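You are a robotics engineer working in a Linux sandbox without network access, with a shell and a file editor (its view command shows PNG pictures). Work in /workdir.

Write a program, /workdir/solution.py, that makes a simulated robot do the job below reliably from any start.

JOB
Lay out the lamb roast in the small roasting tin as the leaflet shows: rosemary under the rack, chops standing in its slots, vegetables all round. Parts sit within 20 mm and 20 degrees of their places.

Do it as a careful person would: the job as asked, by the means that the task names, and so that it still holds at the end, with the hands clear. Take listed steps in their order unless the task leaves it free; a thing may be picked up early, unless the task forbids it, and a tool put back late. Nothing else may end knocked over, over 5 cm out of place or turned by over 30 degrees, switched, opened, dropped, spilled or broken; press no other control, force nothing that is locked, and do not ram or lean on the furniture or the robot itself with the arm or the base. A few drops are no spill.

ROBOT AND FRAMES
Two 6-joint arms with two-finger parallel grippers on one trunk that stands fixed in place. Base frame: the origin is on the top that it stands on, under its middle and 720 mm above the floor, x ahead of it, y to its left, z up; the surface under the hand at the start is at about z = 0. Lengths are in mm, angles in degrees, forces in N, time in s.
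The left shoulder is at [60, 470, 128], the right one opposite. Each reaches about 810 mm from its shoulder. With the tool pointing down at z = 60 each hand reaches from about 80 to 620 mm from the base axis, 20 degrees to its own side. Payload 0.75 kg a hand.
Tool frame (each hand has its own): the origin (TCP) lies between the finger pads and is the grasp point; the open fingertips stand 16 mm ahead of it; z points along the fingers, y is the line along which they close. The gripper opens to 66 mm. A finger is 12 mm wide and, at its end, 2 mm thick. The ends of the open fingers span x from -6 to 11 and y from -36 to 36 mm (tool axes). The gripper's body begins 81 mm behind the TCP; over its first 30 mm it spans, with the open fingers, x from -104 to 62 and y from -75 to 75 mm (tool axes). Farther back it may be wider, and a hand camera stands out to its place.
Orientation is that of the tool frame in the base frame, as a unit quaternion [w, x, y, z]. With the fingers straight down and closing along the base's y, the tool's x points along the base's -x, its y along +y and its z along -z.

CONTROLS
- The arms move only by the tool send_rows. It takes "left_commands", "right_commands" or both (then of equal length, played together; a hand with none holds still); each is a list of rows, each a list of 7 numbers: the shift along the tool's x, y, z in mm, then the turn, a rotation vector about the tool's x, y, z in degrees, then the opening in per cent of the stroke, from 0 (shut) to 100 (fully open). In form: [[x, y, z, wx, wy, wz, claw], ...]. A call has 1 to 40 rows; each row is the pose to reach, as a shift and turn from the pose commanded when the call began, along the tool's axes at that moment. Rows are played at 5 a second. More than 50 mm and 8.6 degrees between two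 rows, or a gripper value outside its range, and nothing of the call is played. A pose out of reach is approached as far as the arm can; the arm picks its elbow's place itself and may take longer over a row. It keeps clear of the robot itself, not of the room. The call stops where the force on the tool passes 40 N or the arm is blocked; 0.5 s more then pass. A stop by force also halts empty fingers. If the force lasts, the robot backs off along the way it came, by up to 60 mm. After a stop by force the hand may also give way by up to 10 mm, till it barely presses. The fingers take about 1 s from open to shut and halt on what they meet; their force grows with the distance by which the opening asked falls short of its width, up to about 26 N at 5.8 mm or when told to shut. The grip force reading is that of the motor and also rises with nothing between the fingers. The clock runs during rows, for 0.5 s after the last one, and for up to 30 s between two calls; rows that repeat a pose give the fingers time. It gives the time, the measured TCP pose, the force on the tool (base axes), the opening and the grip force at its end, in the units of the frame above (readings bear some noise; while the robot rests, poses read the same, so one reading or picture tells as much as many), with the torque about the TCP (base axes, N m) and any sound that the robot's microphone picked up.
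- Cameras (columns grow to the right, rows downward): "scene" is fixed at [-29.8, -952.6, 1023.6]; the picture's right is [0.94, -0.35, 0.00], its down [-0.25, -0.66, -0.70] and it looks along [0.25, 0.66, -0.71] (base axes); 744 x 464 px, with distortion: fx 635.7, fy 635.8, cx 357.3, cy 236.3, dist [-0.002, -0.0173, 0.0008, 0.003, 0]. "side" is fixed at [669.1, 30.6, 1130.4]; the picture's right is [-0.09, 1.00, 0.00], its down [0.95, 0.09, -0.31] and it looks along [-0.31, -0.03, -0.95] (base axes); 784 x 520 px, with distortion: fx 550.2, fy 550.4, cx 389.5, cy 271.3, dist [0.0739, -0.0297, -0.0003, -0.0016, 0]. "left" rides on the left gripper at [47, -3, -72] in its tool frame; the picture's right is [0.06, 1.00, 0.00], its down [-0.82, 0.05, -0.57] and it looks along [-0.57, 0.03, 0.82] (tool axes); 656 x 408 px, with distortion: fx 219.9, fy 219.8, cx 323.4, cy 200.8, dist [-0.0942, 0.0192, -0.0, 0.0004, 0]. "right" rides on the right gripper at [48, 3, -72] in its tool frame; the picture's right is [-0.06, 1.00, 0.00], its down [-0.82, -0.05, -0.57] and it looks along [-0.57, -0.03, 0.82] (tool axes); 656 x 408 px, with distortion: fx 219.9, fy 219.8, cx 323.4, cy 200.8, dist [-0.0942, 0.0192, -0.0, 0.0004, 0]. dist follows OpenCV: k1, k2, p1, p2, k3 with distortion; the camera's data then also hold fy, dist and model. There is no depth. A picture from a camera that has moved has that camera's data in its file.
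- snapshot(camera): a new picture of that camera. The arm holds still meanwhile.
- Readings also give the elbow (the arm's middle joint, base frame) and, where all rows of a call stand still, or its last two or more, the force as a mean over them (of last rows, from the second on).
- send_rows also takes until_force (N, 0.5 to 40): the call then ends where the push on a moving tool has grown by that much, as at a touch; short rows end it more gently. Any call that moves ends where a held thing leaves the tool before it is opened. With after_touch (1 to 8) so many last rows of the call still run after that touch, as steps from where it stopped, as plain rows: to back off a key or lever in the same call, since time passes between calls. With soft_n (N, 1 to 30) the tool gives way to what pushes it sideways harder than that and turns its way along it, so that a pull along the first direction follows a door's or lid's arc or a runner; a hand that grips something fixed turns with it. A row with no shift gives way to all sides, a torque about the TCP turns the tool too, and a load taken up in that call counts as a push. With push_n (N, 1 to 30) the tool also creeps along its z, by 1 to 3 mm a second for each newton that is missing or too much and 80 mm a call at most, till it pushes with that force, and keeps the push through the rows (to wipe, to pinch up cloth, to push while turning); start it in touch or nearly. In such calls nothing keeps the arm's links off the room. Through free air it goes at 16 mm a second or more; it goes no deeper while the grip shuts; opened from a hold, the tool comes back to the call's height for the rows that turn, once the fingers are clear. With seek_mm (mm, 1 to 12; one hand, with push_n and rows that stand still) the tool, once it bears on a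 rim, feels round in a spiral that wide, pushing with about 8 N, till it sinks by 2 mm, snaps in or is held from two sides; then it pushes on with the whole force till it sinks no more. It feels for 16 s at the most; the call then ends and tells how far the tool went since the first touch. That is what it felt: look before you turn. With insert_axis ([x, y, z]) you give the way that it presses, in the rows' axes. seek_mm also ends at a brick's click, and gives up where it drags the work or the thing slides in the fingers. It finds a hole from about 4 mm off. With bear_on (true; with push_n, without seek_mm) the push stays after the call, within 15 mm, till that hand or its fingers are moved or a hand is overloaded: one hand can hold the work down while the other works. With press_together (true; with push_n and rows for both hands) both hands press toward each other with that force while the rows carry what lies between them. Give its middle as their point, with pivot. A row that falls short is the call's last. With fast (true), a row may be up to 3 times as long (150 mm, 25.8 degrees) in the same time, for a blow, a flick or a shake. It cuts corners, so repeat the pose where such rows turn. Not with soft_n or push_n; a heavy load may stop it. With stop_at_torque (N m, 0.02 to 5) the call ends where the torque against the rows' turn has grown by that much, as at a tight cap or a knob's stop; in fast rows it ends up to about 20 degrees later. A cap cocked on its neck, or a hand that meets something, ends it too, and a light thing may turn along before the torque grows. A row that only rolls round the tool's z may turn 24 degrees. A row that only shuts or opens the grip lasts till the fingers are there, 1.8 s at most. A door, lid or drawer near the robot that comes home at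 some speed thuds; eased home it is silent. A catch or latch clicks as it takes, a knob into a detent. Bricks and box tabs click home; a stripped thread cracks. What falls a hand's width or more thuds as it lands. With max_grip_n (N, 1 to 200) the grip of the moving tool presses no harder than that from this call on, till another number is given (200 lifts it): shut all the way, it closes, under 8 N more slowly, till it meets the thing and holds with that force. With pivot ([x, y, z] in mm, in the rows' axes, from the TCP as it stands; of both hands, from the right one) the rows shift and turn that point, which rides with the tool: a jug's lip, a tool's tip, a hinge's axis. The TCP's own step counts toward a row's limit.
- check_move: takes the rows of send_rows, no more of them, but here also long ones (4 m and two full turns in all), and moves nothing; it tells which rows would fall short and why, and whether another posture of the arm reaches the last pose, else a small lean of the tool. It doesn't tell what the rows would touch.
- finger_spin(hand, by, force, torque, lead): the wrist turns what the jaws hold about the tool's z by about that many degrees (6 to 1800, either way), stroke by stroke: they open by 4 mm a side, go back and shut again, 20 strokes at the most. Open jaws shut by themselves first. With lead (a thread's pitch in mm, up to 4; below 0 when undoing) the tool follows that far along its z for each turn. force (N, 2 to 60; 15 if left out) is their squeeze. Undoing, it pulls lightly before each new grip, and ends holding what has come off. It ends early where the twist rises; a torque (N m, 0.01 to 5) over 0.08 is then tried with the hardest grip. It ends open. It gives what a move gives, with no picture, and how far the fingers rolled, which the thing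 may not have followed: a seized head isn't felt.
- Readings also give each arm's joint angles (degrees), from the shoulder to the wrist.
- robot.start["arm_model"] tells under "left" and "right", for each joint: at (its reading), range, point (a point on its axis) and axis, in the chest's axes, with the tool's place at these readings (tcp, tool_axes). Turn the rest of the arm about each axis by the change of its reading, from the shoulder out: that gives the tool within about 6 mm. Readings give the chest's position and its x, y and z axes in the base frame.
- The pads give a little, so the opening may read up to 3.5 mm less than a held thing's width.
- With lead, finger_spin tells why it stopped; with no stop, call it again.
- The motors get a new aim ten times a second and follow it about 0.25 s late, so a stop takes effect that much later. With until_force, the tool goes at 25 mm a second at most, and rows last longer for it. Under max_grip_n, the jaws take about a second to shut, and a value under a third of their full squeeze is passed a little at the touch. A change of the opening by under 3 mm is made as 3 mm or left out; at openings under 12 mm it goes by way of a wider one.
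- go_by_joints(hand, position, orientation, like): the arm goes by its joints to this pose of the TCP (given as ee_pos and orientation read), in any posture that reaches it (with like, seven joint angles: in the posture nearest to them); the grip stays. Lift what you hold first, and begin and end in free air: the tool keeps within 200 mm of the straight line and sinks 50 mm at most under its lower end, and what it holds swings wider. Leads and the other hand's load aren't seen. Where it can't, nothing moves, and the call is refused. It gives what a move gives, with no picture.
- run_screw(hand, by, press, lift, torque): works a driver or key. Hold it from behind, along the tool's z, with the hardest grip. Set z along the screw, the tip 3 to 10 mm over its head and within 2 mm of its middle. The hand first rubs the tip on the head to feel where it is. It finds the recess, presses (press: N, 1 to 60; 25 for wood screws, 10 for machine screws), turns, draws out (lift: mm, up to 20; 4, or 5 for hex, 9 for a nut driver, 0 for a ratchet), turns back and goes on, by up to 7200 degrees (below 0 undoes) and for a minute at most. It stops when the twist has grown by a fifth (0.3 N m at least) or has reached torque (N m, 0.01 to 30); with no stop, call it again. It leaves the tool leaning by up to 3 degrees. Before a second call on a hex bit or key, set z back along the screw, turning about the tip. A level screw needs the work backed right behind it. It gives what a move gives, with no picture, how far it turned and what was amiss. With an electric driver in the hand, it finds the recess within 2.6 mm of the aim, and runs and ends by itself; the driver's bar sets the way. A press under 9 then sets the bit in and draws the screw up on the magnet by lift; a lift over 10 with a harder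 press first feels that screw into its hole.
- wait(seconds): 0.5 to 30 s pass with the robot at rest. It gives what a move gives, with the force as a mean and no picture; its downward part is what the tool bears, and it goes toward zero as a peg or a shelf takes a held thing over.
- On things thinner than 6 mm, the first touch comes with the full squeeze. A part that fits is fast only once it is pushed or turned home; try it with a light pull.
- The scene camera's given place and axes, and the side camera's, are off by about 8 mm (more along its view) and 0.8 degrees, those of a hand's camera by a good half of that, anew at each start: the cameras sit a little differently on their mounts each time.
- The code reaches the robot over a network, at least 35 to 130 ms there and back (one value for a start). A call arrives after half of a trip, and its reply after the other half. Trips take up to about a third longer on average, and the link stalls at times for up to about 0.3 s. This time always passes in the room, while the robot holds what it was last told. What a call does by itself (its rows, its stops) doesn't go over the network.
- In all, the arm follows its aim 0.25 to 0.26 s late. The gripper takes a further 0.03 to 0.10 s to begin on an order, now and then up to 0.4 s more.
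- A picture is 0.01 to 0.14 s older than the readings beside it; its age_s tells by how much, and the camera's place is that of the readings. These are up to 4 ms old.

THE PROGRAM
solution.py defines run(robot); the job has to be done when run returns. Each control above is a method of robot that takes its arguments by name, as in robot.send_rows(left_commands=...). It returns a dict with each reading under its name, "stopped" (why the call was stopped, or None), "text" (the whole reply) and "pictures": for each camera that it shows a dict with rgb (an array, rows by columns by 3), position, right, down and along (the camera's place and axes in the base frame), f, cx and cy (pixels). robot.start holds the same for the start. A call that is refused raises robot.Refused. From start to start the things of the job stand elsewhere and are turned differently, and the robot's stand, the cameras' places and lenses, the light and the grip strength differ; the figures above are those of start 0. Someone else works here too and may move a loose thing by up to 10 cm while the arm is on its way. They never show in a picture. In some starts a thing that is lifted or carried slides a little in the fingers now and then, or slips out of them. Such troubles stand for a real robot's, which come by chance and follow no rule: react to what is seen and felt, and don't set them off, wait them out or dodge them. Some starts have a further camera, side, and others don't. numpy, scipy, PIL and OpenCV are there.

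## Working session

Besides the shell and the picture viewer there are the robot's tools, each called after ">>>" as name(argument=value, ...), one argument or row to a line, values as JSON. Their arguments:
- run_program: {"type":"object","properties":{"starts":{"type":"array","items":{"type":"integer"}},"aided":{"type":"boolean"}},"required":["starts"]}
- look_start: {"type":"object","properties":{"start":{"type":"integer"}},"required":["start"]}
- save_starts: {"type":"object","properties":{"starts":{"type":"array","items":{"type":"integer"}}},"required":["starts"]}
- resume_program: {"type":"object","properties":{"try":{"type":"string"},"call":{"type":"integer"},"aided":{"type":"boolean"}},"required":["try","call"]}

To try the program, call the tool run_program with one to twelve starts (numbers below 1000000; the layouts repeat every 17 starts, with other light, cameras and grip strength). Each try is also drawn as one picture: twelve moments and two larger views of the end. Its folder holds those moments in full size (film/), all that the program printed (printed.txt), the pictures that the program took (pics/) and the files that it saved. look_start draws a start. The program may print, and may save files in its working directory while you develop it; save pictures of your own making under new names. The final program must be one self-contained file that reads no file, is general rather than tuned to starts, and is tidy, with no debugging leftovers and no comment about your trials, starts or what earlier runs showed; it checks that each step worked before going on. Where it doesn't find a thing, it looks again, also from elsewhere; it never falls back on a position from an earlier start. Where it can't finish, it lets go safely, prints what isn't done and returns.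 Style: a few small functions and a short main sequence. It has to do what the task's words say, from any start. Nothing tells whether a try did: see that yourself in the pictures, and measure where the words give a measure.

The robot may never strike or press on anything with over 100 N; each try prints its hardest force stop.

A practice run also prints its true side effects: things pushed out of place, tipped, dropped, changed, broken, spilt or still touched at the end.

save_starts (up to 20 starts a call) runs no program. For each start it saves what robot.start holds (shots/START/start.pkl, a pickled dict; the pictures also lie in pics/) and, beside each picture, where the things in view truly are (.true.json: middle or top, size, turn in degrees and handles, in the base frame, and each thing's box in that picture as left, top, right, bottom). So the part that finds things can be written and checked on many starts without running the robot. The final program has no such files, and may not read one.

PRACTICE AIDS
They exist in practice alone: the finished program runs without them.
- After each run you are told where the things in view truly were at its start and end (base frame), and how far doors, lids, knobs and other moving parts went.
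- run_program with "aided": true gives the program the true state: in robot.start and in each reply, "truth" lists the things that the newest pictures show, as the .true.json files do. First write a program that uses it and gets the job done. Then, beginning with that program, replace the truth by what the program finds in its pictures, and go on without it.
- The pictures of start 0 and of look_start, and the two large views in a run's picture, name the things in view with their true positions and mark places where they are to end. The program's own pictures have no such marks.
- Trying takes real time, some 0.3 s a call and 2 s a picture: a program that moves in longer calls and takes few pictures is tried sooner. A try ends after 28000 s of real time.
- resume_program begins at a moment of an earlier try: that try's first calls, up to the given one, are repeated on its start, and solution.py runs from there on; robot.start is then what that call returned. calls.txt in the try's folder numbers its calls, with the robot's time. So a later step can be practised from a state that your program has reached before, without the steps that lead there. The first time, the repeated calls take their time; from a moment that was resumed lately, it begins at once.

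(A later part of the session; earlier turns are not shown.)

```bash
cd /workdir/dev; cat src/10_* src/20_* src/30_*
```

```text
"""Lay out the lamb roast in the roasting tin as the leaflet shows.

The hand cameras survey the table, which also calibrates the arms. Each part is then found by
its outline, carried to its place and checked there. Lengths are in mm, angles in degrees, and
a pose is a 4 x 4 matrix.
"""
import copy
import itertools
from dataclasses import dataclass, field

import cv2
import numpy as np
from scipy import ndimage
from scipy.spatial import cKDTree
from scipy.spatial.transform import Rotation

# ---------------------------------------------------------------- poses and kinematics

X, Y, Z = range(3)
SHOULDER = {"left": (60, 470, 128), "right": (60, -470, 128)}
MIRROR = {"left": np.array([-1, 1, 1, -1, 1, -1]), "right": np.ones(6)}
UPPER_ARM, FOREARM, HAND = (60, 300), 300, 199.7
LOWEST = np.array([-110, -60, 15, -115, 15, -168])
HIGHEST = np.array([88, 68, 160, 115, 122, 168])


def turn(axis, degrees):
    angle = np.radians(degrees)
    i, j = (axis + 1) % 3, (axis + 2) % 3
    pose = np.tile(np.eye(4), np.shape(angle) + (1, 1))
    pose[..., i, i] = pose[..., j, j] = np.cos(angle)
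    pose[..., j, i], pose[..., i, j] = np.sin(angle), -np.sin(angle)
    return pose


def shift(x=0, y=0, z=0):
    step = np.stack(np.broadcast_arrays(x, y, z), -1)
    pose = np.tile(np.eye(4), step.shape[:-1] + (1, 1))
    pose[..., :3, 3] = step
    return pose


def nudge(step):
    """The poses that shift by step[:3] and turn by the rotation vector step[3:]."""
    pose = shift(*step[..., :3].T)
    pose[..., :3, :3] = Rotation.from_rotvec(step[..., 3:], degrees=True).as_matrix()
    return pose


def step_between(start, end):
    """Shift and rotation vector from one pose to another, in the axes of the first."""
    change = np.linalg.inv(start) @ end
    rotation = Rotation.from_matrix(change[..., :3, :3]).as_rotvec(degrees=True)
    return np.concatenate([change[..., :3, 3], rotation], -1)


def apply(pose, points):
    return points @ np.swapaxes(pose[..., :3, :3], -1, -2) + pose[..., None, :3, 3]


def length(vectors):
    return np.linalg.norm(vectors, axis=-1)


def forward(side, joints):
    """Tool pose for the six joint angles."""
    q = np.moveaxis(joints * MIRROR[side], -1, 0)
    elbow = shift(*SHOULDER[side]) @ turn(Z, q[0]) @ turn(Y, q[1]) @ shift(UPPER_ARM[0], 0, UPPER_ARM[1])
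    wrist = elbow @ turn(Y, q[2]) @ shift(z=FOREARM)
    return wrist @ turn(Z, q[3]) @ turn(Y, q[4]) @ turn(Z, q[5]) @ shift(z=HAND)


def inverse(side, pose):
    """Joint angles for a tool pose; out of reach, the elbow comes out straight, past its limit."""
    x, y, z = np.moveaxis(pose[..., :3, 3] - HAND * pose[..., :3, Z] - SHOULDER[side], -1, 0)
    upper, crook = np.hypot(*UPPER_ARM), np.arctan2(*UPPER_ARM)
    bend = np.arccos(np.clip((x * x + y * y + z * z - upper ** 2 - FOREARM ** 2) / (2 * upper * FOREARM), -1, 1))
    rise = np.arctan2(np.hypot(x, y), z) - np.arctan2(FOREARM * np.sin(bend), upper + FOREARM * np.cos(bend))
    arm = np.degrees([np.arctan2(y, x), rise - crook, bend + crook])
    rest = turn(Y, -arm[1] - arm[2]) @ turn(Z, -arm[0]) @ pose
    wrist = np.degrees([np.arctan2(rest[..., 1, 2], rest[..., 0, 2]), np.arccos(np.clip(rest[..., 2, 2], -1, 1)),
                        np.arctan2(rest[..., 2, 1], -rest[..., 2, 0])])
    return np.stack([*arm, *wrist], -1) * MIRROR[side]


# ---------------------------------------------------------------- pictures and calibration

FINGERS_IN_PICTURE = [[(0, 180), (130, 165), (250, 135), (268, 175), (190, 408), (0, 408)],
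                      [(656, 180), (530, 165), (395, 135), (378, 175), (455, 408), (656, 408)]]
CLEAR = cv2.fillPoly(np.ones((408, 656), np.uint8), np.array(FINGERS_IN_PICTURE), 0)
FINGER_COLOUR = np.array([1.03, 1, 0.97])
LEAFLET = shift(x=590) @ turn(Y, -50)
ARM_SPREAD = [2.5, .5, .5, 4, 2.5, 3.5, 4, 4, 4, .4, .4, .4, 3, 3, 3]
JOINT_PLAY = 0.08


def plane(pose, half_x, half_y, pitch=1.0):
    """A grid of points round a pose, in its x-y plane; columns run along x and rows along y."""
    x, y = np.meshgrid(np.arange(-half_x, half_x + pitch / 2, pitch), np.arange(-half_y, half_y + pitch / 2, pitch))
    return pose[:3, 3] + x[..., None] * pose[:3, X] + y[..., None] * pose[:3, Y]


def lookup(image, pixels):
    return cv2.remap(image, pixels.astype(np.float32), None, cv2.INTER_LINEAR)


def solve(errors, spread, widths):
    """Robust least squares with a prior spread per unknown; errors beyond a width count less."""
    unknowns, unit = np.zeros(len(spread)), np.eye(len(spread))
    for width in widths:
        error = errors(unknowns * spread)
        slope = np.stack([(errors((unknowns + 1e-3 * row) * spread) - error) / 1e-3 for row in unit])
        weight = 1 / (width ** 2 + error ** 2)
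        unknowns -= np.linalg.solve(slope * weight @ slope.T + unit, slope @ (weight * error) + unknowns)
    return unknowns * spread


def true_tool(side, joints, flaws):
    """The tool's pose given an arm's flaws: six joint offsets, the camera's seat, the base's shift."""
    return shift(*flaws[12:]) @ forward(side, joints + flaws[:6])


class View:
    """A hand camera's picture and the pose from which it was taken."""

    def __init__(self, side, joints, picture, flaws):
        self.side, self.joints, self.rgb, self.clear = side, joints, picture["rgb"], CLEAR
        self.focus, self.centre = np.array([picture["f"], picture["fy"]]), np.array([picture["cx"], picture["cy"]])
        self.dist = np.array(picture["dist"], float)
        told = shift(*picture["position"])
        told[:3, :3] = Rotation.from_matrix(np.transpose([picture[k] for k in ("right", "down", "along")])).as_matrix()
        self.seat = np.linalg.inv(forward(side, joints)) @ told
        self.pose = true_tool(side, joints, flaws) @ nudge(flaws[6:12]) @ self.seat

    def project(self, points):
        """Pixels of a 2-d array of points, and how well each is seen (0: not at all)."""
        local = (points - self.pose[:3, 3]) @ self.pose[:3, :3]
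        distance = length(local)
        flat = local[..., :2] / np.maximum(local[..., 2], 0.4 * distance)[..., None]
        radius = (flat ** 2).sum(-1, keepdims=True)
        pixels = flat * (1 + self.dist[0] * radius + self.dist[1] * radius ** 2) * self.focus + self.centre
        seen = (lookup(self.clear, pixels) > 0) & (local[..., 2] > 0.4 * distance)
        steepness = (self.pose[Z, 3] - points[..., Z]) / distance
        return pixels, seen * np.clip(steepness / 0.3 - 1.2, 0, 1) * (300 / distance) ** 2

    def without(self, bodies):
        """The same view, blind where convex bodies (each an array of points) are in the way."""
        view = copy.copy(self)
        view.clear = self.clear.copy()
        for points in bodies:
            pixels = np.clip(self.project(points[None])[0][0], -2000, 2000)
            cv2.fillConvexPoly(view.clear, cv2.convexHull(pixels.astype(np.int32)), 0)
        return view


def white_balance(views):
    """Gains that take a camera's colour cast away, judged by the grey fingers in its pictures."""
    fingers = np.concatenate([view.rgb[CLEAR == 0][::20] + 1.0 for view in views])
    gains = FINGER_COLOUR / np.median(fingers / fingers.mean(1, keepdims=True), 0)
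    return gains / gains.max()


def features(view):
    """SIFT features on the table and the leaflet, each seen as from straight above: points, descriptors."""
    grey = cv2.createCLAHE(2.0, (4, 4)).apply(cv2.cvtColor(view.rgb, cv2.COLOR_RGB2GRAY))
    sift = cv2.SIFT_create(1200, contrastThreshold=0.02, enable_precise_upscale=True)
    points, descriptors = np.zeros((0, 3)), np.zeros((0, 128), np.float32)
    table = shift(330, view.pose[Y, 3], 10)
    for pose, grid in (table, plane(table, 330, 450)), (LEAFLET, plane(LEAFLET @ shift(150, -70), 150, 350)):
        pixels, quality = view.project(grid)
        mask = cv2.erode((quality > 0.1).astype(np.uint8), np.ones((11, 11)))
        keys, found = sift.detectAndCompute(lookup(grey, pixels), mask)
        if keys:
            small = np.array([key.size < 22 for key in keys])
            points = np.r_[points, grid[0, 0] + cv2.KeyPoint_convert(keys)[small] @ pose[:3, :2].T]
            descriptors = np.r_[descriptors, np.sqrt(found / found.sum(1, keepdims=True))[small]]
    return points, descriptors


def match_features(views):
    """Pairs of view numbers, and the two rays (in the cameras' axes) of each feature seen in both."""
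    found = [features(view) for view in views]
    pairs, rays = [], []
    for i, j in itertools.combinations(range(len(views)), 2):
        (points_i, codes_i), (points_j, codes_j) = found[i], found[j]
        if min(len(points_i), len(points_j)) < 8:
            continue
        unlike = np.where(length(points_i[:, None] - points_j) < 110, 2 - 2 * codes_i @ codes_j.T, 2)
        best, (first, second) = unlike.argmin(1), np.partition(unlike, 1, 1)[:, :2].T
        good = (first < np.minimum(0.6 * second, 0.22)) & (unlike.argmin(0)[best] == np.arange(len(best)))
        ends = np.stack([points_i[good], points_j[best[good]]], 1)
        move = ends[:, 0] - ends[:, 1]
        ends = ends[(length(move[:, None] - move) < 20).sum(1) >= 4][:150]
        pairs += [(i, j)] * len(ends)
        rays.append(np.stack([apply(np.linalg.inv(views[k].pose), ends[:, n]) for n, k in enumerate((i, j))], 1))
    rays = np.concatenate(rays)
    return np.array(pairs), rays / length(rays)[..., None]


def cross_rays(poses, pairs, rays):
    """Where each pair of rays comes closest, and by how many pixels it misses."""
    origin, way = poses[pairs][..., :3, 3], np.einsum("npij,npj->npi", poses[pairs][..., :3, :3], rays)
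    base, normal = origin[:, 1] - origin[:, 0], np.cross(way[:, 0], way[:, 1])
    leverage = np.hypot(length(np.cross(base, way[:, 0])), length(np.cross(base, way[:, 1])))
    depth = (np.cross(base, way[:, 1]) * normal).sum(1) / (normal ** 2).sum(1)
    return origin[:, 0] + depth[:, None] * way[:, 0], 250 * (base * normal).sum(1) / leverage


def calibrate(views):
    """Find the arms' flaws that make the views agree; corrects the views and returns the flaws."""
    pairs, rays = match_features(views)
    joints, seats = np.array([view.joints for view in views]), np.array([view.seat for view in views])

    def poses(unknowns):
        play = np.resize(unknowns[30:], joints.shape)
        result = np.empty_like(seats)
        for side, flaws in zip(SHOULDER, unknowns[:30].reshape(2, -1)):
            own = np.array([view.side == side for view in views])
            result[own] = true_tool(side, (joints + play)[own], flaws) @ nudge(flaws[6:12]) @ seats[own]
        return result

    def errors(unknowns):
        points, misses = cross_rays(poses(unknowns), pairs, rays)
        return misses

    rough = solve(errors, np.tile(ARM_SPREAD, 2), np.geomspace(20, 1, 12))
    spread = np.r_[np.tile(ARM_SPREAD, 2), np.full(joints.size, JOINT_PLAY)]
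    rough = np.r_[rough, np.zeros(joints.size)]
    unknowns = rough + solve(lambda change: errors(rough + change), spread, [1, .7, .5, .5])
    for view, pose in zip(views, poses(unknowns)):
        view.pose = pose
    return dict(zip(SHOULDER, unknowns[:30].reshape(2, -1)))


# ---------------------------------------------------------------- the parts' shapes

def line(corners, step=4):
    """Evenly spaced points along a polyline, each with its direction: (n, 2, 3)."""
    corners = np.array(corners, float)
    way = np.r_[0, np.cumsum(length(np.diff(corners, axis=0)))]
    marks = np.linspace(0, way[-1], int(way[-1] / step) + 2)
    ends = np.stack([np.interp(marks, way, axis) for axis in corners.T], -1)
    pieces = np.diff(ends, axis=0)
    return np.stack([ends[:-1] + pieces / 2, pieces / length(pieces)[:, None]], 1)


def ring(half_x, half_y, radius, z, step=4):
    """A level rectangle with rounded corners; a circle where the radius equals the half sizes."""
    angles = np.radians(np.arange(2.5, 366, 5))
    way = np.c_[np.cos(angles), np.sin(angles)]
    return line(np.c_[np.sign(way) * [half_x - radius, half_y - radius] + radius * way, np.full(len(way), z)], step)


def at_x(x, outline, step=4):
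    return line([(x, y, z) for y, z in outline], step)


def colouring(inside, outside=np.zeros((0, 3))):
    """Points with a weight each: positive where a part's hue belongs, negative where it does not."""
    return np.r_[np.c_[inside, np.full(len(inside), 1 / len(inside))],
                 np.c_[outside, np.full(len(outside), -1 / max(1, len(outside)))]]


def grasps_at(spot, depth, ways, leans):
    """Tool poses that have a spot so deep ahead of the TCP: turned about its z, leaning about the closing line."""
    return np.array([spot @ turn(Z, way) @ turn(Y, 180 + angle) @ shift(-2, 0, -depth) for way in ways for angle in leans])


@dataclass(eq=False)
class Kind:
    """A kind of part, in a frame under its middle as it is to stand."""
    name: str
    count: int
    edges: np.ndarray                   # sharp edges and wires, as from line()
    body: np.ndarray                    # points on its surface
    coloured: np.ndarray                # as from colouring()
    hue: tuple                          # its hue and by how much that may differ; None for bare metal
    share: float                        # how much of it shows that hue at the least
    least: float                        # the least belief that counts as having found it
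    level: float                        # height of its clearest outline as it lies
    symmetry: int                       # equal turns about z that leave it looking the same
    convex: bool = False                # known by its silhouette too
    rest: np.ndarray = field(default_factory=shift)                 # how it lies on a flat top
    upright: object = None              # the kind that it becomes when it is stood up
    lookalikes: list = field(default_factory=list)                  # other poses that it is taken for
    grasps: np.ndarray = None           # tool poses on it
    opening: float = 66                 # finger gap to come down with
    width: float = 66                   # the widest finger gap that means a proper hold
    release: float = 66                 # finger gap to let go with
    force: float = 5.5
    play: float = 4                     # by how much it may be turned from what is expected
    hover: float = 35                   # height from which the hand has to come straight down

    @property
    def turns(self):
        return turn(Z, np.arange(self.symmetry) * 360 / self.symmetry)


def tin_kind():
    edges = np.r_[ring(177, 137, 35, 44, 10), ring(167.7, 127.7, 26, 45, 10)]
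    walls = [ring(160 + k, 120 + k, 18 + k, z) for k, z in ((0, 4), (2, 14), (4, 24), (6, 34), (8, 44), (17, 44))]
    return Kind("tin", 1, edges, np.concatenate(walls)[:, 0], colouring(edges[:, 0]), None, 0.1, 0.45, 45, 2, play=1)


def rack_kind():
    arch = [(-38, 22), (-38, 50), (-32, 56), (32, 56), (38, 50), (38, 22)]
    wires = [at_x(x, wire, 6) for x in np.linspace(-77.5, 77.5, 6)
             for wire in (arch, [(-38, 39), (38, 39)], [(-38, 20), (38, 20)])]
    wires = np.concatenate(wires + [line([(-77.5, y, 22), (77.5, y, 22)], 6) for y in (-38, -17, 0, 17, 38)])
    return Kind("rack", 1, wires, wires[:, 0], colouring(wires[::3, 0]), None, 0.5, 0.21, 21, 2,
                lookalikes=[shift(x, y) for x, y in ((31, 0), (-31, 0), (15, 0), (-15, 0), (0, 19), (0, -19))],
                grasps=grasps_at(shift(z=48), 0, [90], range(-45, 46, 5)), opening=50, width=40, release=44, force=20, play=1.5)


def chop_kinds():
    """A chop lying on either face, and one standing on its foot: they look different and are taken differently."""
    meat = [(-15, 62), (-18, 68), (-24, 53), (-28, 33), (-27, 5), (-23, 0), (22, 0), (27, 2), (28, 9), (23, 11),
            (20, 27), (13, 37), (-2, 48), (-11, 58)]
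    fat = [(29, 9), (28, 23), (21, 36), (7, 48), (-3, 58), (-13, 69)]
    bone = np.array([(-19, 68), (-16, 83), (-11, 98), (-6, 108), (-3, 115)])
    edgewise, flatwise = [at_x(0, bone + offset) for offset in ((-4.3, 1.3), (4.3, -1.3))], [at_x(x, bone) for x in (-4.6, 4.6)]
    tip = ring(5, 5, 5, 116, 1.5) + [[0, -3, 0], [0, 0, 0]]
    body = np.concatenate([at_x(x, meat[1:8] + fat) for x in (-11, -4, 4, 11)] + edgewise + flatwise)[:, 0]
    tapering = [line([(side * min(10.7, 15.5 - z / 8), y, z) for y, z in wire]) for side in (-1, 1) for wire in (fat, fat, meat[1:9])]
    edges = np.concatenate(tapering + flatwise + edgewise + [tip, line([(-9, 29, 18), (9, 29, 18)], 2)])
    standing = Kind("chop", 5, edges, body, colouring(edges[:, 0]), None, 0.1, 0.25, 45, 1, opening=40, width=14, release=18, force=20, play=8,
                    hover=65, grasps=grasps_at(shift(0, -11, 98), 2, (90, 270), range(-50, 51, 10)))
    red = [(-20, 50), (-22, 6), (18, 6), (13, 26), (-12, 45), (-8, 15), (5, 18)]
    lying = [Kind("chop", 5, np.concatenate([at_x(11 * up, meat), at_x(11 * up, fat)] + edgewise), body,
                  colouring(at_x(11 * up, red, 8)[:, 0]), (355, 14), 0.6, 0.36, 22, 1, upright=standing,
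                  rest=shift(58 * up, 0, 11) @ turn(Y, -90 * up), lookalikes=[shift(z=20) @ turn(Y, 22 * up) @ shift(z=-20), turn(Z, 22), turn(Z, -22)],
                  opening=34, width=14, release=30, force=20,
                  grasps=grasps_at(shift(0, -11, 98) @ turn(X, -20), 7, (0, 180), range(-130, 131, 10))) for up in (-1, 1)]
    return standing, *lying


def sprig_kind():
    stalk = line([(-55, 4, 4), (-35, -1, 4), (-5, -6, 4), (25, -2, 4), (52, 6, 4)])
    stem, leafy = stalk[:4], stalk[5:]
    needles = [np.stack([leafy[:, 0] + [0, 5 * side, 1], leafy[:, 1] @ turn(Z, -15 * side)[:3, :3]], 1)
               for side in (-1, 1)]
    green, body, round_it = (np.concatenate([leafy[:, 0] + [0, y, z] for y in (-width, width)])
                             for width, z in ((3.5, 1), (8, 4), (16, 0)))
    plain = np.concatenate([round_it] + [stem[:2, 0], [(60, 8, 4), (63, 9, 4)]] * 4)
    over, back = shift(0, -6, 9) @ turn(X, 180), shift(17, -6) @ turn(Z, 180)
    return Kind("sprig", 2, np.concatenate([stem] * 3 + needles), np.r_[stalk[:, 0], body], colouring(green, plain),
                (80, 30), 1, 0.1, 5, 1, lookalikes=[over, back, back @ over],
                opening=44, width=26, release=32, force=4, hover=25,
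                grasps=np.concatenate([grasps_at(shift(x, 0, 1), 16, (0, 180), range(-50, 51, 5)) for x in (0, -20, 22)]))


def vegetable_kind(name, count, hue, share, rings, inner=None):
    """A round piece from its rings, bottom to top; or a hollow one with an inner rim."""
    body, top = np.concatenate(rings)[:, 0], rings[-1]
    height = top[0, 0, Z]
    tilts = [shift(z=height / 2) @ turn(Z, way) @ turn(Y, 40) @ turn(Z, -way) @ shift(z=-height / 2)
             for way in range(0, 360, 72)]
    symmetry = 24 if inner is None else 4
    grasps = grasps_at(shift(z=height / 2 + 2), 7, [0] if inner is None else [0, 45], range(-45, 46, 5))
    edges, coloured = (top, body[::3] * [.92, .92, 1]) if inner is None else (np.r_[top, inner], top[:, 0] * [.88, .88, 1])
    return Kind(name, count, edges, body, colouring(coloured), hue, share, 0.48, height, symmetry, True,
                lookalikes=tilts, grasps=grasps, opening=64, width=55, release=57)


def circles(*profile):
    return [ring(radius, radius, radius, z, 6) for radius, z in profile]


TIN, RACK, SPRIG = tin_kind(), rack_kind(), sprig_kind()
STANDING_CHOP, CHOP, TURNED_CHOP = chop_kinds()
POTATO = vegetable_kind("potato", 4, (58, 18), 0.15, circles((20, 0), (22.3, 5), (23, 12), (22.3, 19), (20, 24)))
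TOMATO = vegetable_kind("tomato", 4, (14, 13), 0.3, circles((12, 0), (18, 4), (22, 10), (23.5, 18), (24, 28)))
ONION = vegetable_kind("onion", 2, (325, 20), 0.3, circles((22, 0), (24, 8), (24, 15), (24, 22)))
PEPPER = vegetable_kind("pepper", 2, (72, 18), 0.5, [ring(23.3, 23.3, 16.5, z, 5) for z in (0, 7, 14, 20)],
                        ring(18, 18, 11, 20, 5))
KINDS = TIN, CHOP, TURNED_CHOP, PEPPER, ONION, TOMATO, POTATO, SPRIG, RACK


@dataclass(eq=False)
class Part:
    kind: Kind
    pose: np.ndarray
    belief: float = 0

    @property
    def points(self):
        return apply(self.pose, self.kind.body)

    @property
    def middle(self):
        return self.points.mean(0)
```

```bash
cd /workdir/dev; cat src/40_*
```

```text
# ---------------------------------------------------------------- finding the parts

def edge_field(image, pitch):
    """Edge strength (0 to 1) as a complex number whose phase is twice the angle across the edge."""
    soft = cv2.GaussianBlur(np.sqrt(image.astype(np.float32)), (0, 0), max(0.6, 0.5 / pitch))
    slope = (cv2.Sobel(soft, -1, 1, 0) + 1j * cv2.Sobel(soft, -1, 0, 1)) / (8 * pitch)
    energy = (np.abs(slope) ** 2).sum(-1).astype(np.float32)
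    doubled = (slope ** 2).sum(-1) / (0.6 * energy + cv2.GaussianBlur(energy, (0, 0), 3 / pitch) + 0.02)
    return np.dstack([doubled.real, doubled.imag]).astype(np.float32)


def hue_match(image, hue, pitch):
    """How well (0 to 1) a kind's hue shows near each pixel; for bare metal, how well any edge does."""
    if hue is None:
        return ndimage.maximum_filter(length(edge_field(image, pitch)), 1 + 2 * round(2.5 / pitch)) / 1.5
    hsv = cv2.cvtColor(image.astype(np.float32), cv2.COLOR_RGB2HSV)
    off = (hsv[..., 0] - hue[0] + 180) % 360 - 180
    match = np.exp(-(off / hue[1]) ** 4) * np.clip(hsv[..., 1] / 0.2 - 0.4, 0, 1)
    return ndimage.maximum_filter(cv2.GaussianBlur(match, (0, 0), 1 / pitch), 1 + 2 * round(2.5 / pitch))


def across(directions):
    """The edge field's value that an edge along each 2-d direction gives."""
    x, y = directions[..., 0], directions[..., 1]
    return np.stack([y * y - x * x, -2 * x * y], -1) / (x * x + y * y + 1e-6)[..., None]


def belief(kind, edges, colour):
    return edges * np.clip(colour / kind.share, 0, 1) ** 2


def seeds(kind, views, centre, half_x, half_y, count, pitch=2.0):
    """The likeliest poses of a kind in a region, by matching its outline to the views seen from above."""
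    found = []
    for support in (0,) if kind in (TIN, RACK) else (0, 12):
        grid = plane(shift(*centre[:2], support + kind.level), half_x, half_y, pitch)
        total, weights = np.zeros(grid.shape, np.float32), np.full(grid.shape[:2], 0.02, np.float32)
        for view in views:
            pixels, quality = view.project(grid)
            image = lookup(view.rgb, pixels)
            quality = ndimage.minimum_filter(quality, 3) ** 2
            total += np.dstack([edge_field(image, pitch), hue_match(image, kind.hue, pitch)]) * quality[..., None]
            weights += quality
        layers = cv2.split(cv2.GaussianBlur(total / weights[..., None], (0, 0), 1))
        size = length(kind.body - kind.body.mean(0)).max()
        yaws = np.arange(0, 360 / kind.symmetry, 15 if kind.symmetry > 4 else 350 / size)
        poses = turn(Z, yaws) @ kind.rest
        scores = []
        for pose in poses:
            real, imaginary, colour = (cv2.filter2D(layer, -1, stamp, borderType=cv2.BORDER_CONSTANT)
                                       for layer, stamp in zip(layers, template(kind, pose, pitch)))
            scores.append(belief(kind, real + imaginary, colour))
        scores = np.array(scores)
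        best, which = scores.max(0), scores.argmax(0)
        peaks = np.argwhere(best == ndimage.maximum_filter(best, 11))
        found += [(best[i, j], shift(*grid[i, j, :2], support) @ poses[which[i, j]]) for i, j in peaks if best[i, j] > 0.02]
    return distinct([pose for _, pose in sorted(found, key=lambda pair: -pair[0])], count)


def distinct(poses, count):
    """The first few of some poses that lie well apart."""
    chosen = []
    for pose in poses:
        if len(chosen) < count and all(length(pose[:2, 3] - other[:2, 3]) > 25 for other in chosen):
            chosen.append(pose)
    return chosen


def template(kind, pose, pitch):
    """What a kind's outline and colour look like from above: three filter kernels."""
    points, directions = apply(pose, kind.edges[:, 0]), kind.edges[:, 1] @ pose[:3, :3].T
    level = np.abs(points[:, Z] - kind.level) < 12
    reach = int((length(points[:, :2]).max() + 15) / pitch)
    stamps = np.zeros((2 * reach + 1, 2 * reach + 1, 3), np.float32)

    def cells(spots):
        return tuple(np.round(spots[:, 1::-1] / pitch).astype(int).T + reach)

    np.add.at(stamps[..., :2], cells(points[level]), across(directions[level]) / level.sum())
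    np.add.at(stamps[..., 2], cells(apply(pose, kind.coloured[:, :3])), kind.coloured[:, 3])
    return cv2.split(stamps)


class Closeup:
    """A view's picture of one part, as a camera aimed straight at it would take it."""

    def __init__(self, view, kind, middle, radius):
        self.pitch = max(0.7, radius / 130)
        sight = middle - view.pose[:3, 3]
        self.distance = length(sight)
        aim = shift(*middle)
        aim[:3, :3] = Rotation.align_vectors([sight], [[0, 0, 1]])[0].as_matrix()
        self.to_camera, self.radius = np.linalg.inv(aim), radius
        pixels, quality = view.project(plane(aim, radius, radius, self.pitch))
        self.image = lookup(view.rgb, pixels)
        seen = ndimage.minimum_filter(quality > 0, 5)
        self.weight = np.minimum(300 / self.distance, 2) ** 2
        self.layers = np.dstack([edge_field(self.image, self.pitch), hue_match(self.image, kind.hue, self.pitch), seen]) * seen[..., None]
        self.layers = self.layers.astype(np.float32)

    def pixels(self, poses, points):
        local = apply((self.to_camera @ poses).astype(np.float32), points.astype(np.float32))
        return (local[..., :2] / (1 + local[..., 2:] / self.distance) + self.radius) / self.pitch

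    def judge(self, kind, poses, blur):
        """For each pose: mean edge agreement, mean hue match and the share that is in view."""
        layers = cv2.GaussianBlur(self.layers, (0, 0), blur / self.pitch)
        spots = self.pixels(poses, kind.edges[:, 0])
        wanted = across(self.pixels(poses, kind.edges.sum(1)) - spots)
        if kind.convex:
            angles = np.linspace(0, 2 * np.pi, 32, endpoint=False)
            ways = np.c_[np.cos(angles), np.sin(angles)].astype(np.float32)
            body = self.pixels(poses, kind.body)
            outmost = (ways @ body.transpose(0, 2, 1)).argmax(-1)
            spots = np.concatenate([spots, np.take_along_axis(body, outmost[..., None], 1)], 1)
            wanted = np.concatenate([wanted, np.broadcast_to(-across(ways), (len(poses), 32, 2))], 1)
        values = lookup(layers, spots)
        colour = lookup(layers, self.pixels(poses, kind.coloured[:, :3]))[..., 2] @ kind.coloured[:, 3]
        return np.stack([(values[..., :2] * wanted).sum(-1).mean(1), colour, values[..., 3].mean(1)])


def best_views(views, points):
    quality = [view.project(np.array([points], float))[1].mean() for view in views]
    return [views[k] for k in np.argsort(quality)[::-1][:6] if quality[k] > 0.03]


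def fit(kind, pose, views, spread):
    """Adjust a pose within a spread (shifts and turns in base axes) till the outline suits the views.

    Returns the part there, with the belief that edges and colour give it.
    """
    middle = apply(pose, kind.body).mean(0)
    radius = length(kind.body - kind.body.mean(0)).max() + 3 * spread[0] + 5
    closeups = [Closeup(view, kind, middle, radius) for view in best_views(views, apply(pose, kind.body))]
    if not closeups:
        return Part(kind, pose)
    spread, random = np.array(spread, float), np.random.default_rng(0)
    mean, scatter = np.zeros(6), np.eye(6)
    for blur in np.geomspace(max(1.5, spread[0] / 1.5), 0.7, 12):
        tries = np.r_[[mean], random.multivariate_normal(mean, scatter, 160)]
        poses = shift(*middle) @ nudge(tries * spread) @ shift(*-middle) @ pose
        edges, colour, seen = sum(closeup.weight * closeup.judge(kind, poses, blur) for closeup in closeups)
        score = (edges + 0.3 * kind.share * colour) / (seen[0] + 1e-6) - 0.002 * (tries ** 2).sum(1)
        elite = tries[np.argsort(score)[-16:]]
        mean, scatter = elite.mean(0), 0.75 * np.cov(elite.T) + 0.25 * scatter
    return Part(kind, poses[0], belief(kind, *np.array([edges[0], colour[0]]) / (seen[0] + 0.02)))


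def locate(kind, pose, views):
    """Fit a part that lies flat near a pose. Where that is not convincing, try the poses that it may be taken for."""
    spread = (3, 3, 3, 0, 0, 1.5 if kind is TIN else 5)
    part = fit(kind, pose, views, spread)
    if 0.4 < part.belief / kind.least < 1.7 or kind is SPRIG:
        spread, pose = (spread, part.pose) if kind in (RACK, SPRIG) else ((3, 3, 4, 10, 10, 8), pose)
        others = [fit(kind, pose @ change, views, spread) for change in kind.lookalikes]
        return max([part] + [other for other in others if other.belief > 1.1 * part.belief], key=lambda p: p.belief)
    return part


def standing_seeds(views, spot):
    """The likeliest poses of a standing chop round a spot, of many tried at random."""
    closeups = [Closeup(view, STANDING_CHOP, np.r_[spot[:2], 50], 200) for view in best_views(views, [[*spot[:2], 50]])]
    x, y, yaw = np.random.uniform([-120, -120, 0], [120, 120, 360], (30000, 3)).T
    poses = shift(spot[X] + x, spot[Y] + y, np.random.choice([0, 0, 12, 24], len(x))) @ turn(Z, yaw)
    scores = []
    for some in np.split(poses, 10):
        edges, _, seen = sum((closeup.judge(STANDING_CHOP, some, 2.5) for closeup in closeups), np.zeros((3, 1)))
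        scores.append(edges / (seen + 0.5))
    return distinct(poses[np.argsort(-np.concatenate(scores))[:300]], 8)


def find_parts(views, known, spots):
    """The known parts and those that the views show besides, at most as many of each name as the job has.

    A chop can only be standing near one of the spots where the hand has been at work.
    """
    parts = list(known)

    def missing(kind):
        return kind.count > sum(part.kind.name == kind.name for part in parts)

    def free(part):
        return part.kind in (TIN, RACK) or all(
            length((part.middle - other.middle)[:2]) > 22 for other in parts if other.kind not in (TIN, RACK))

    def add(kind, poses):
        for pose in poses:
            if missing(kind) and free(Part(kind, pose)):
                part = locate(kind, pose, views)
                if part.belief > kind.least and free(part):
                    parts.append(part)

    for kind in filter(missing, KINDS):
        add(kind, seeds(kind, views, (345, -70), 345, 760, kind.count + 5))
    for spot in spots:
        if missing(STANDING_CHOP):
            add(STANDING_CHOP, standing_seeds(views, spot))
    return parts


def bare_ground(views, tin):
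    """Points of the table that show the plain colour which it has round the tin."""
    grid = plane(shift(320), 270, 750, 10)
    colour = np.full(grid.shape, 1e-9)
    for view in views:
        pixels, quality = view.project(grid)
        colour += lookup(cv2.blur(view.rgb, (5, 5)), pixels) * quality[..., None] ** 3
    tint = colour / colour.sum(-1, keepdims=True)
    beyond = (np.abs(apply(np.linalg.inv(tin.pose), grid)[..., :2]) - [177, 137]).max(-1)
    return grid[length(tint - np.median(tint[(beyond > 0) & (beyond < 100)], 0)) < 0.04]
```

```bash
cd /workdir/dev; cat src/50_* src/60_*
```

```text
# ---------------------------------------------------------------- planning

DETOUR = 4                                  # the cost of setting a part down on its way
RAISE = np.array([0, -1, 0, 0, 0, 0])       # joint change that swings a whole arm up
FINGER = [(x, outer - radius, z, radius) for z, outer, radius, xs in (
    (15, 2, 1, (0, 7)), (8, 5.5, 2.5, (-2, 8)), (0, 9, 4.5, (-4, 7)), (-10, 13.5, 6, (-7, 8)),
    (-25, 20, 8, (-10, 10)), (-48, 27, 10, (-17, 0, 17)), (-65, 25, 10, (-12, 12))) for x in xs]
GRIPPER = ([(x, y, -88, 17) for x in (-10, 6) for y in range(-60, 61, 20)] + [(53, 0, -83, 17), (-50, 0, -122, 30)]
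           + [(-88, y, -122, 33) for y in (-8, 8)] + [(0, 0, z, 48) for z in (-140, -175, -210)])
BASE = [(np.sqrt(131 ** 2 - (z - 20) ** 2), z) for z in range(5, 135, 10)] + [(70, z) for z in range(140, 200, 15)]
MAST = [(60, 20), (50, 45)] + [(35, z) for z in range(60, 400, 20)]
ROBOT_BODY = np.concatenate([ring(radius, radius, radius, z, 10)[:, 0] + [x, y, 0]
                             for x, y, profile in ((60, 470, BASE), (60, -470, BASE), (0, 0, MAST)) for radius, z in profile])


def hand(gap):
    """The hand as spheres (x, y, z, radius) in the tool frame."""
    finger = np.array(FINGER) + [0, gap / 2, 0, 0]
    return np.r_[finger, finger * [1, -1, 1, 1], GRIPPER]


def above(pose, height):
    """The tool pose that lies higher by so much, along a way that passes between the fingers."""
    way = np.eye(3)[Z] - pose[..., Z, Y, None] * pose[..., :3, Y]
    return shift(*np.moveaxis(height * way, -1, 0)) @ pose


def lean(pose):
    """By how much a tool pose is off pointing straight down."""
    return np.degrees(np.arccos(np.clip(-pose[..., Z, Z], -1, 1)))


class Room:
    """What a hand has to keep clear of. Ground counts as the higher the farther it is from any that was seen bare."""

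    def __init__(self, parts, seen, shunned):
        self.shunned = shunned
        self.things = cKDTree(np.concatenate([part.points for part in parts] + [ROBOT_BODY]))
        grid = plane(shift(), 1100, 1100, 10)
        unknown = np.ones(grid.shape[:2], bool)
        unknown[self.cells(seen)] = False
        leaflet = (grid[..., X] - LEAFLET[X, 3]) * LEAFLET[Z, X] / LEAFLET[X, X] * (np.abs(grid[..., Y] + 70) < 370)
        self.ground = np.clip(np.maximum(10 * ndimage.distance_transform_edt(unknown) - 50, leaflet), 0, 210)
        self.ground[~unknown] = 0

    @staticmethod
    def cells(points):
        return tuple(np.clip(np.round(points[..., axis] / 10).astype(int) + 110, 0, 220) for axis in (Y, X))

    def clearance(self, poses, spheres, floor=0):
        centres = apply(poses, spheres[:, :3])
        to_things = self.things.query(centres, distance_upper_bound=70)[0]
        to_ground = centres[..., Z] - np.maximum(self.ground[self.cells(centres)] - 20, floor)
        return (np.minimum(to_things, to_ground) - spheres[:, 3]).min(-1)


def grasp_costs(arm, room, kind, poses, gap):
    """How awkward each grasp is on a part at each pose, by reach, clearance and lean: (pose, grasp, turn)."""
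    tools = poses[:, None, None] @ kind.turns @ kind.grasps[:, None]
    joints = np.stack([arm.joints_for(above(tools, height)) for height in (0, kind.hover)])
    slack = np.minimum(joints - LOWEST, HIGHEST - joints).min((0, -1))
    usable = (slack > -1) & (lean(tools) < 63) & (np.abs(tools[..., Z, Y]) < 0.8)
    floors = np.broadcast_to(apply(poses, kind.body)[..., Z].min(1)[:, None, None], usable.shape)[usable, None]
    clear = np.min([room.clearance(above(tools[usable], height), hand(gap), floors - 5) for height in (0, 20)], 0)
    costs = np.full(usable.shape, np.inf)
    costs[usable] = np.exp((3 - slack[usable]) / 2) + np.exp((2 - clear) / 1.5) + (lean(tools[usable]) / 40) ** 2
    for failed in room.shunned:
        costs += 6 * (np.abs((tools - failed) * [30, 30, 30, 1]).max((-1, -2)) < 8)
    return costs


@dataclass
class Move:
    arm: object
    part: Part
    take: np.ndarray        # the tool's pose in the frame of the part as it lies
    target: np.ndarray      # where the part is to be set down
    put: np.ndarray         # the tool's pose in that frame
    cost: float


def relay_spots(kind, room, bare):
    """Poses on bare ground between the arms at which a part can be set down on its way."""
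    spots = np.random.permutation(bare[(np.abs(bare[:, Y]) < 380) & (bare[:, X] < 560) & (length(bare) > 190)])[:900]
    poses = shift(*spots.T) @ turn(Z, np.random.uniform(0, 360, len(spots))) @ kind.rest
    points = apply(poses, kind.body[::3])
    free = (room.things.query(points)[0].min(1) > 12) & (cKDTree(bare[:, :2]).query(points[..., :2])[0].max(1) < 8)
    return poses[free][:200 if kind.symmetry < 4 else 60]


def plan_move(arms, room, bare, part, goal):
    """The best way to bring a part to its goal, or else to a spot from which it can be brought there."""
    def costs(kind, poses, gap):
        return np.array([grasp_costs(arm, room, kind, poses, gap) for arm in arms])

    def best(targets, onward):
        put = costs(kind, targets, kind.release)
        total = take.min(-1) + put.min(-1) + onward[:, None]
        arm, target, grasp = np.unravel_index(total.argmin(), total.shape)
        ends = [kind.turns[table[grasp].argmin()] @ kind.grasps[grasp] for table in (take[arm, 0], put[arm, target])]
        return Move(arms[arm], part, ends[0], targets[target], ends[1], total.min())

    kind, upright = part.kind, part.kind.upright or part.kind
    take = costs(kind, part.pose[None], kind.opening)
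    leeway = np.array([(0, 0), (5, 0), (-5, 0), (0, 5), (0, -5)][:5 if kind.convex else 1])
    goals = goal @ shift(*leeway.T)
    moves = [] if kind.upright else [best(goals, length(leeway) / 10)]
    if not moves or moves[0].cost > DETOUR:
        spots = relay_spots(upright, room, bare)
        last_leg = costs(upright, goals, upright.release).min((1, 3))[:, None] + costs(upright, spots, upright.opening).min(-1)
        doubtful = sum(length((spots - failed)[:, :2, 3]) < 100 for failed in room.shunned)
        moves.append(best(spots, DETOUR + last_leg.min((0, 2)) + 2 * doubtful))
    if kind.upright and moves[0].cost > 4 * DETOUR:
        spots = relay_spots(kind, room, bare)
        moves.append(best(spots, np.full(len(spots), 4 * DETOUR)))
    return min(moves, key=lambda move: move.cost)


def lifted(arm, pose, height):
    """Joint angles that hold the tool so much above a pose: straight up as far as the arm reaches, then swung up."""
    rises = np.linspace(0, height, 9)
    joints = arm.joints_for(above(pose, rises[:, None]))
    reached = max(0, np.cumprod(np.all((joints > LOWEST + 2) & (joints < HIGHEST - 2), -1)).sum() - 1)
    radius = length((pose[:3, 3] - SHOULDER[arm.side])[:2])
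    return np.clip(joints[reached] + RAISE * np.degrees((height - rises[reached]) / max(radius, 250)), LOWEST, HIGHEST)


def plan_route(arm, room, end, spheres):
    """Joint angles to pass on the way to an end: the hand rises no more than it needs to clear everything."""
    def cost(route):
        path = np.concatenate([np.linspace(a, b, count) for a, b, count in zip(route, route[1:], (5, 30, 5))])
        clear = room.clearance(true_tool(arm.side, path, arm.flaws), spheres)
        return np.exp((25 - clear) / 6).mean() + np.abs(np.diff(route, axis=0)).max(1).sum() / 300

    ups = [[lifted(arm, true_tool(arm.side, joints, arm.flaws), height) for height in (0, 40, 80, 130, 200)]
           + [np.clip(joints + 30 * RAISE, LOWEST, HIGHEST)] for joints in (arm.joints, end)]
    return min(([arm.joints, first, second, end] for first, second in itertools.product(*ups)), key=cost)[1:]


# ---------------------------------------------------------------- the arms

STROKE = 66
EMPTY = 3                       # fingers that shut closer than this hold nothing
TOUCH = 7                       # more upward force than the joints' friction accounts for
PARK = np.array([0, -25, 100, 0, 105, 0])


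class Setback(Exception):
    """A step did not go as planned: what went wrong, and at which pose of the hand or a part."""


class Arm:
    """One arm with its gripper and camera. Rows are reckoned from the readings, which makes up for the joints' lag."""

    def __init__(self, robot, side):
        self.robot, self.side, self.reading = robot, side, robot.start
        self.flaws, self.gains, self.opening = np.zeros(15), np.ones(3), STROKE
        self.holds = False

    @property
    def joints(self):
        return np.delete(self.reading[f"{self.side}_joint angles"], 2)

    @property
    def pose(self):
        return true_tool(self.side, self.joints, self.flaws)

    @property
    def gap(self):
        return self.reading[f"{self.side}_finger_gap"]

    def joints_for(self, pose):
        return inverse(self.side, shift(*-self.flaws[12:]) @ pose) - self.flaws[:6]

    def send(self, steps, **options):
        """Play rows with the present opening; tells whether they ran to their end."""
        rows = [[*step, 100 * self.opening / STROKE] for step in np.asarray(steps, float).tolist()]
        self.reading = self.robot.send_rows(**{f"{self.side}_commands": rows}, **options)
        if self.gap < EMPTY or "left the tool" in (self.reading["stopped"] or ""):
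            self.holds = False
        return not self.reading["stopped"]

    def rows(self, route, stride):
        """Poses to read on the way through joint angles, a stride apart at most, with two more to come to rest."""
        path = [self.joints]
        for end in route:
            fine = forward(self.side, np.linspace(path[-1], end, 21))
            steps = step_between(fine[:-1], fine[1:])
            count = 20 * max(length(steps[:, :3]).max(), 5 * length(steps[:, 3:]).max()) / stride
            path += list(np.linspace(path[-1], end, int(count) + 2)[1:])
        return forward(self.side, np.array(path + path[-1:] * 2))

    def swing(self, *route, stride=40):
        poses = self.rows(route, stride)
        for first in range(0, len(poses) - 1, 40):
            if not self.send(step_between(poses[first], poses[first + 1:first + 41])):
                raise Setback(f"the {self.side} arm was {self.reading['stopped']}", self.pose)

    def feel(self, joints):
        """Take one small step down; tells whether the hand bears on something."""
        poses = self.rows([joints], 12)
        return not self.send(step_between(poses[0], poses[1:-1][:40])) or self.reading[f"{self.side}_force"][Z] > TOUCH

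    def grip(self, opening, force=200):
        self.opening = opening
        self.holds = not opening
        self.send(np.zeros((1, 6)), max_grip_n=force)

    def look(self):
        picture = self.robot.snapshot(camera=self.side)["pictures"][self.side]
        view = View(self.side, self.joints, picture, self.flaws)
        view.rgb = (view.rgb * self.gains).astype(np.uint8)
        if self.gap < 60:
            view.clear = CLEAR * (np.arange(len(CLEAR)) < 145)[:, None].astype(np.uint8)
        return view
```

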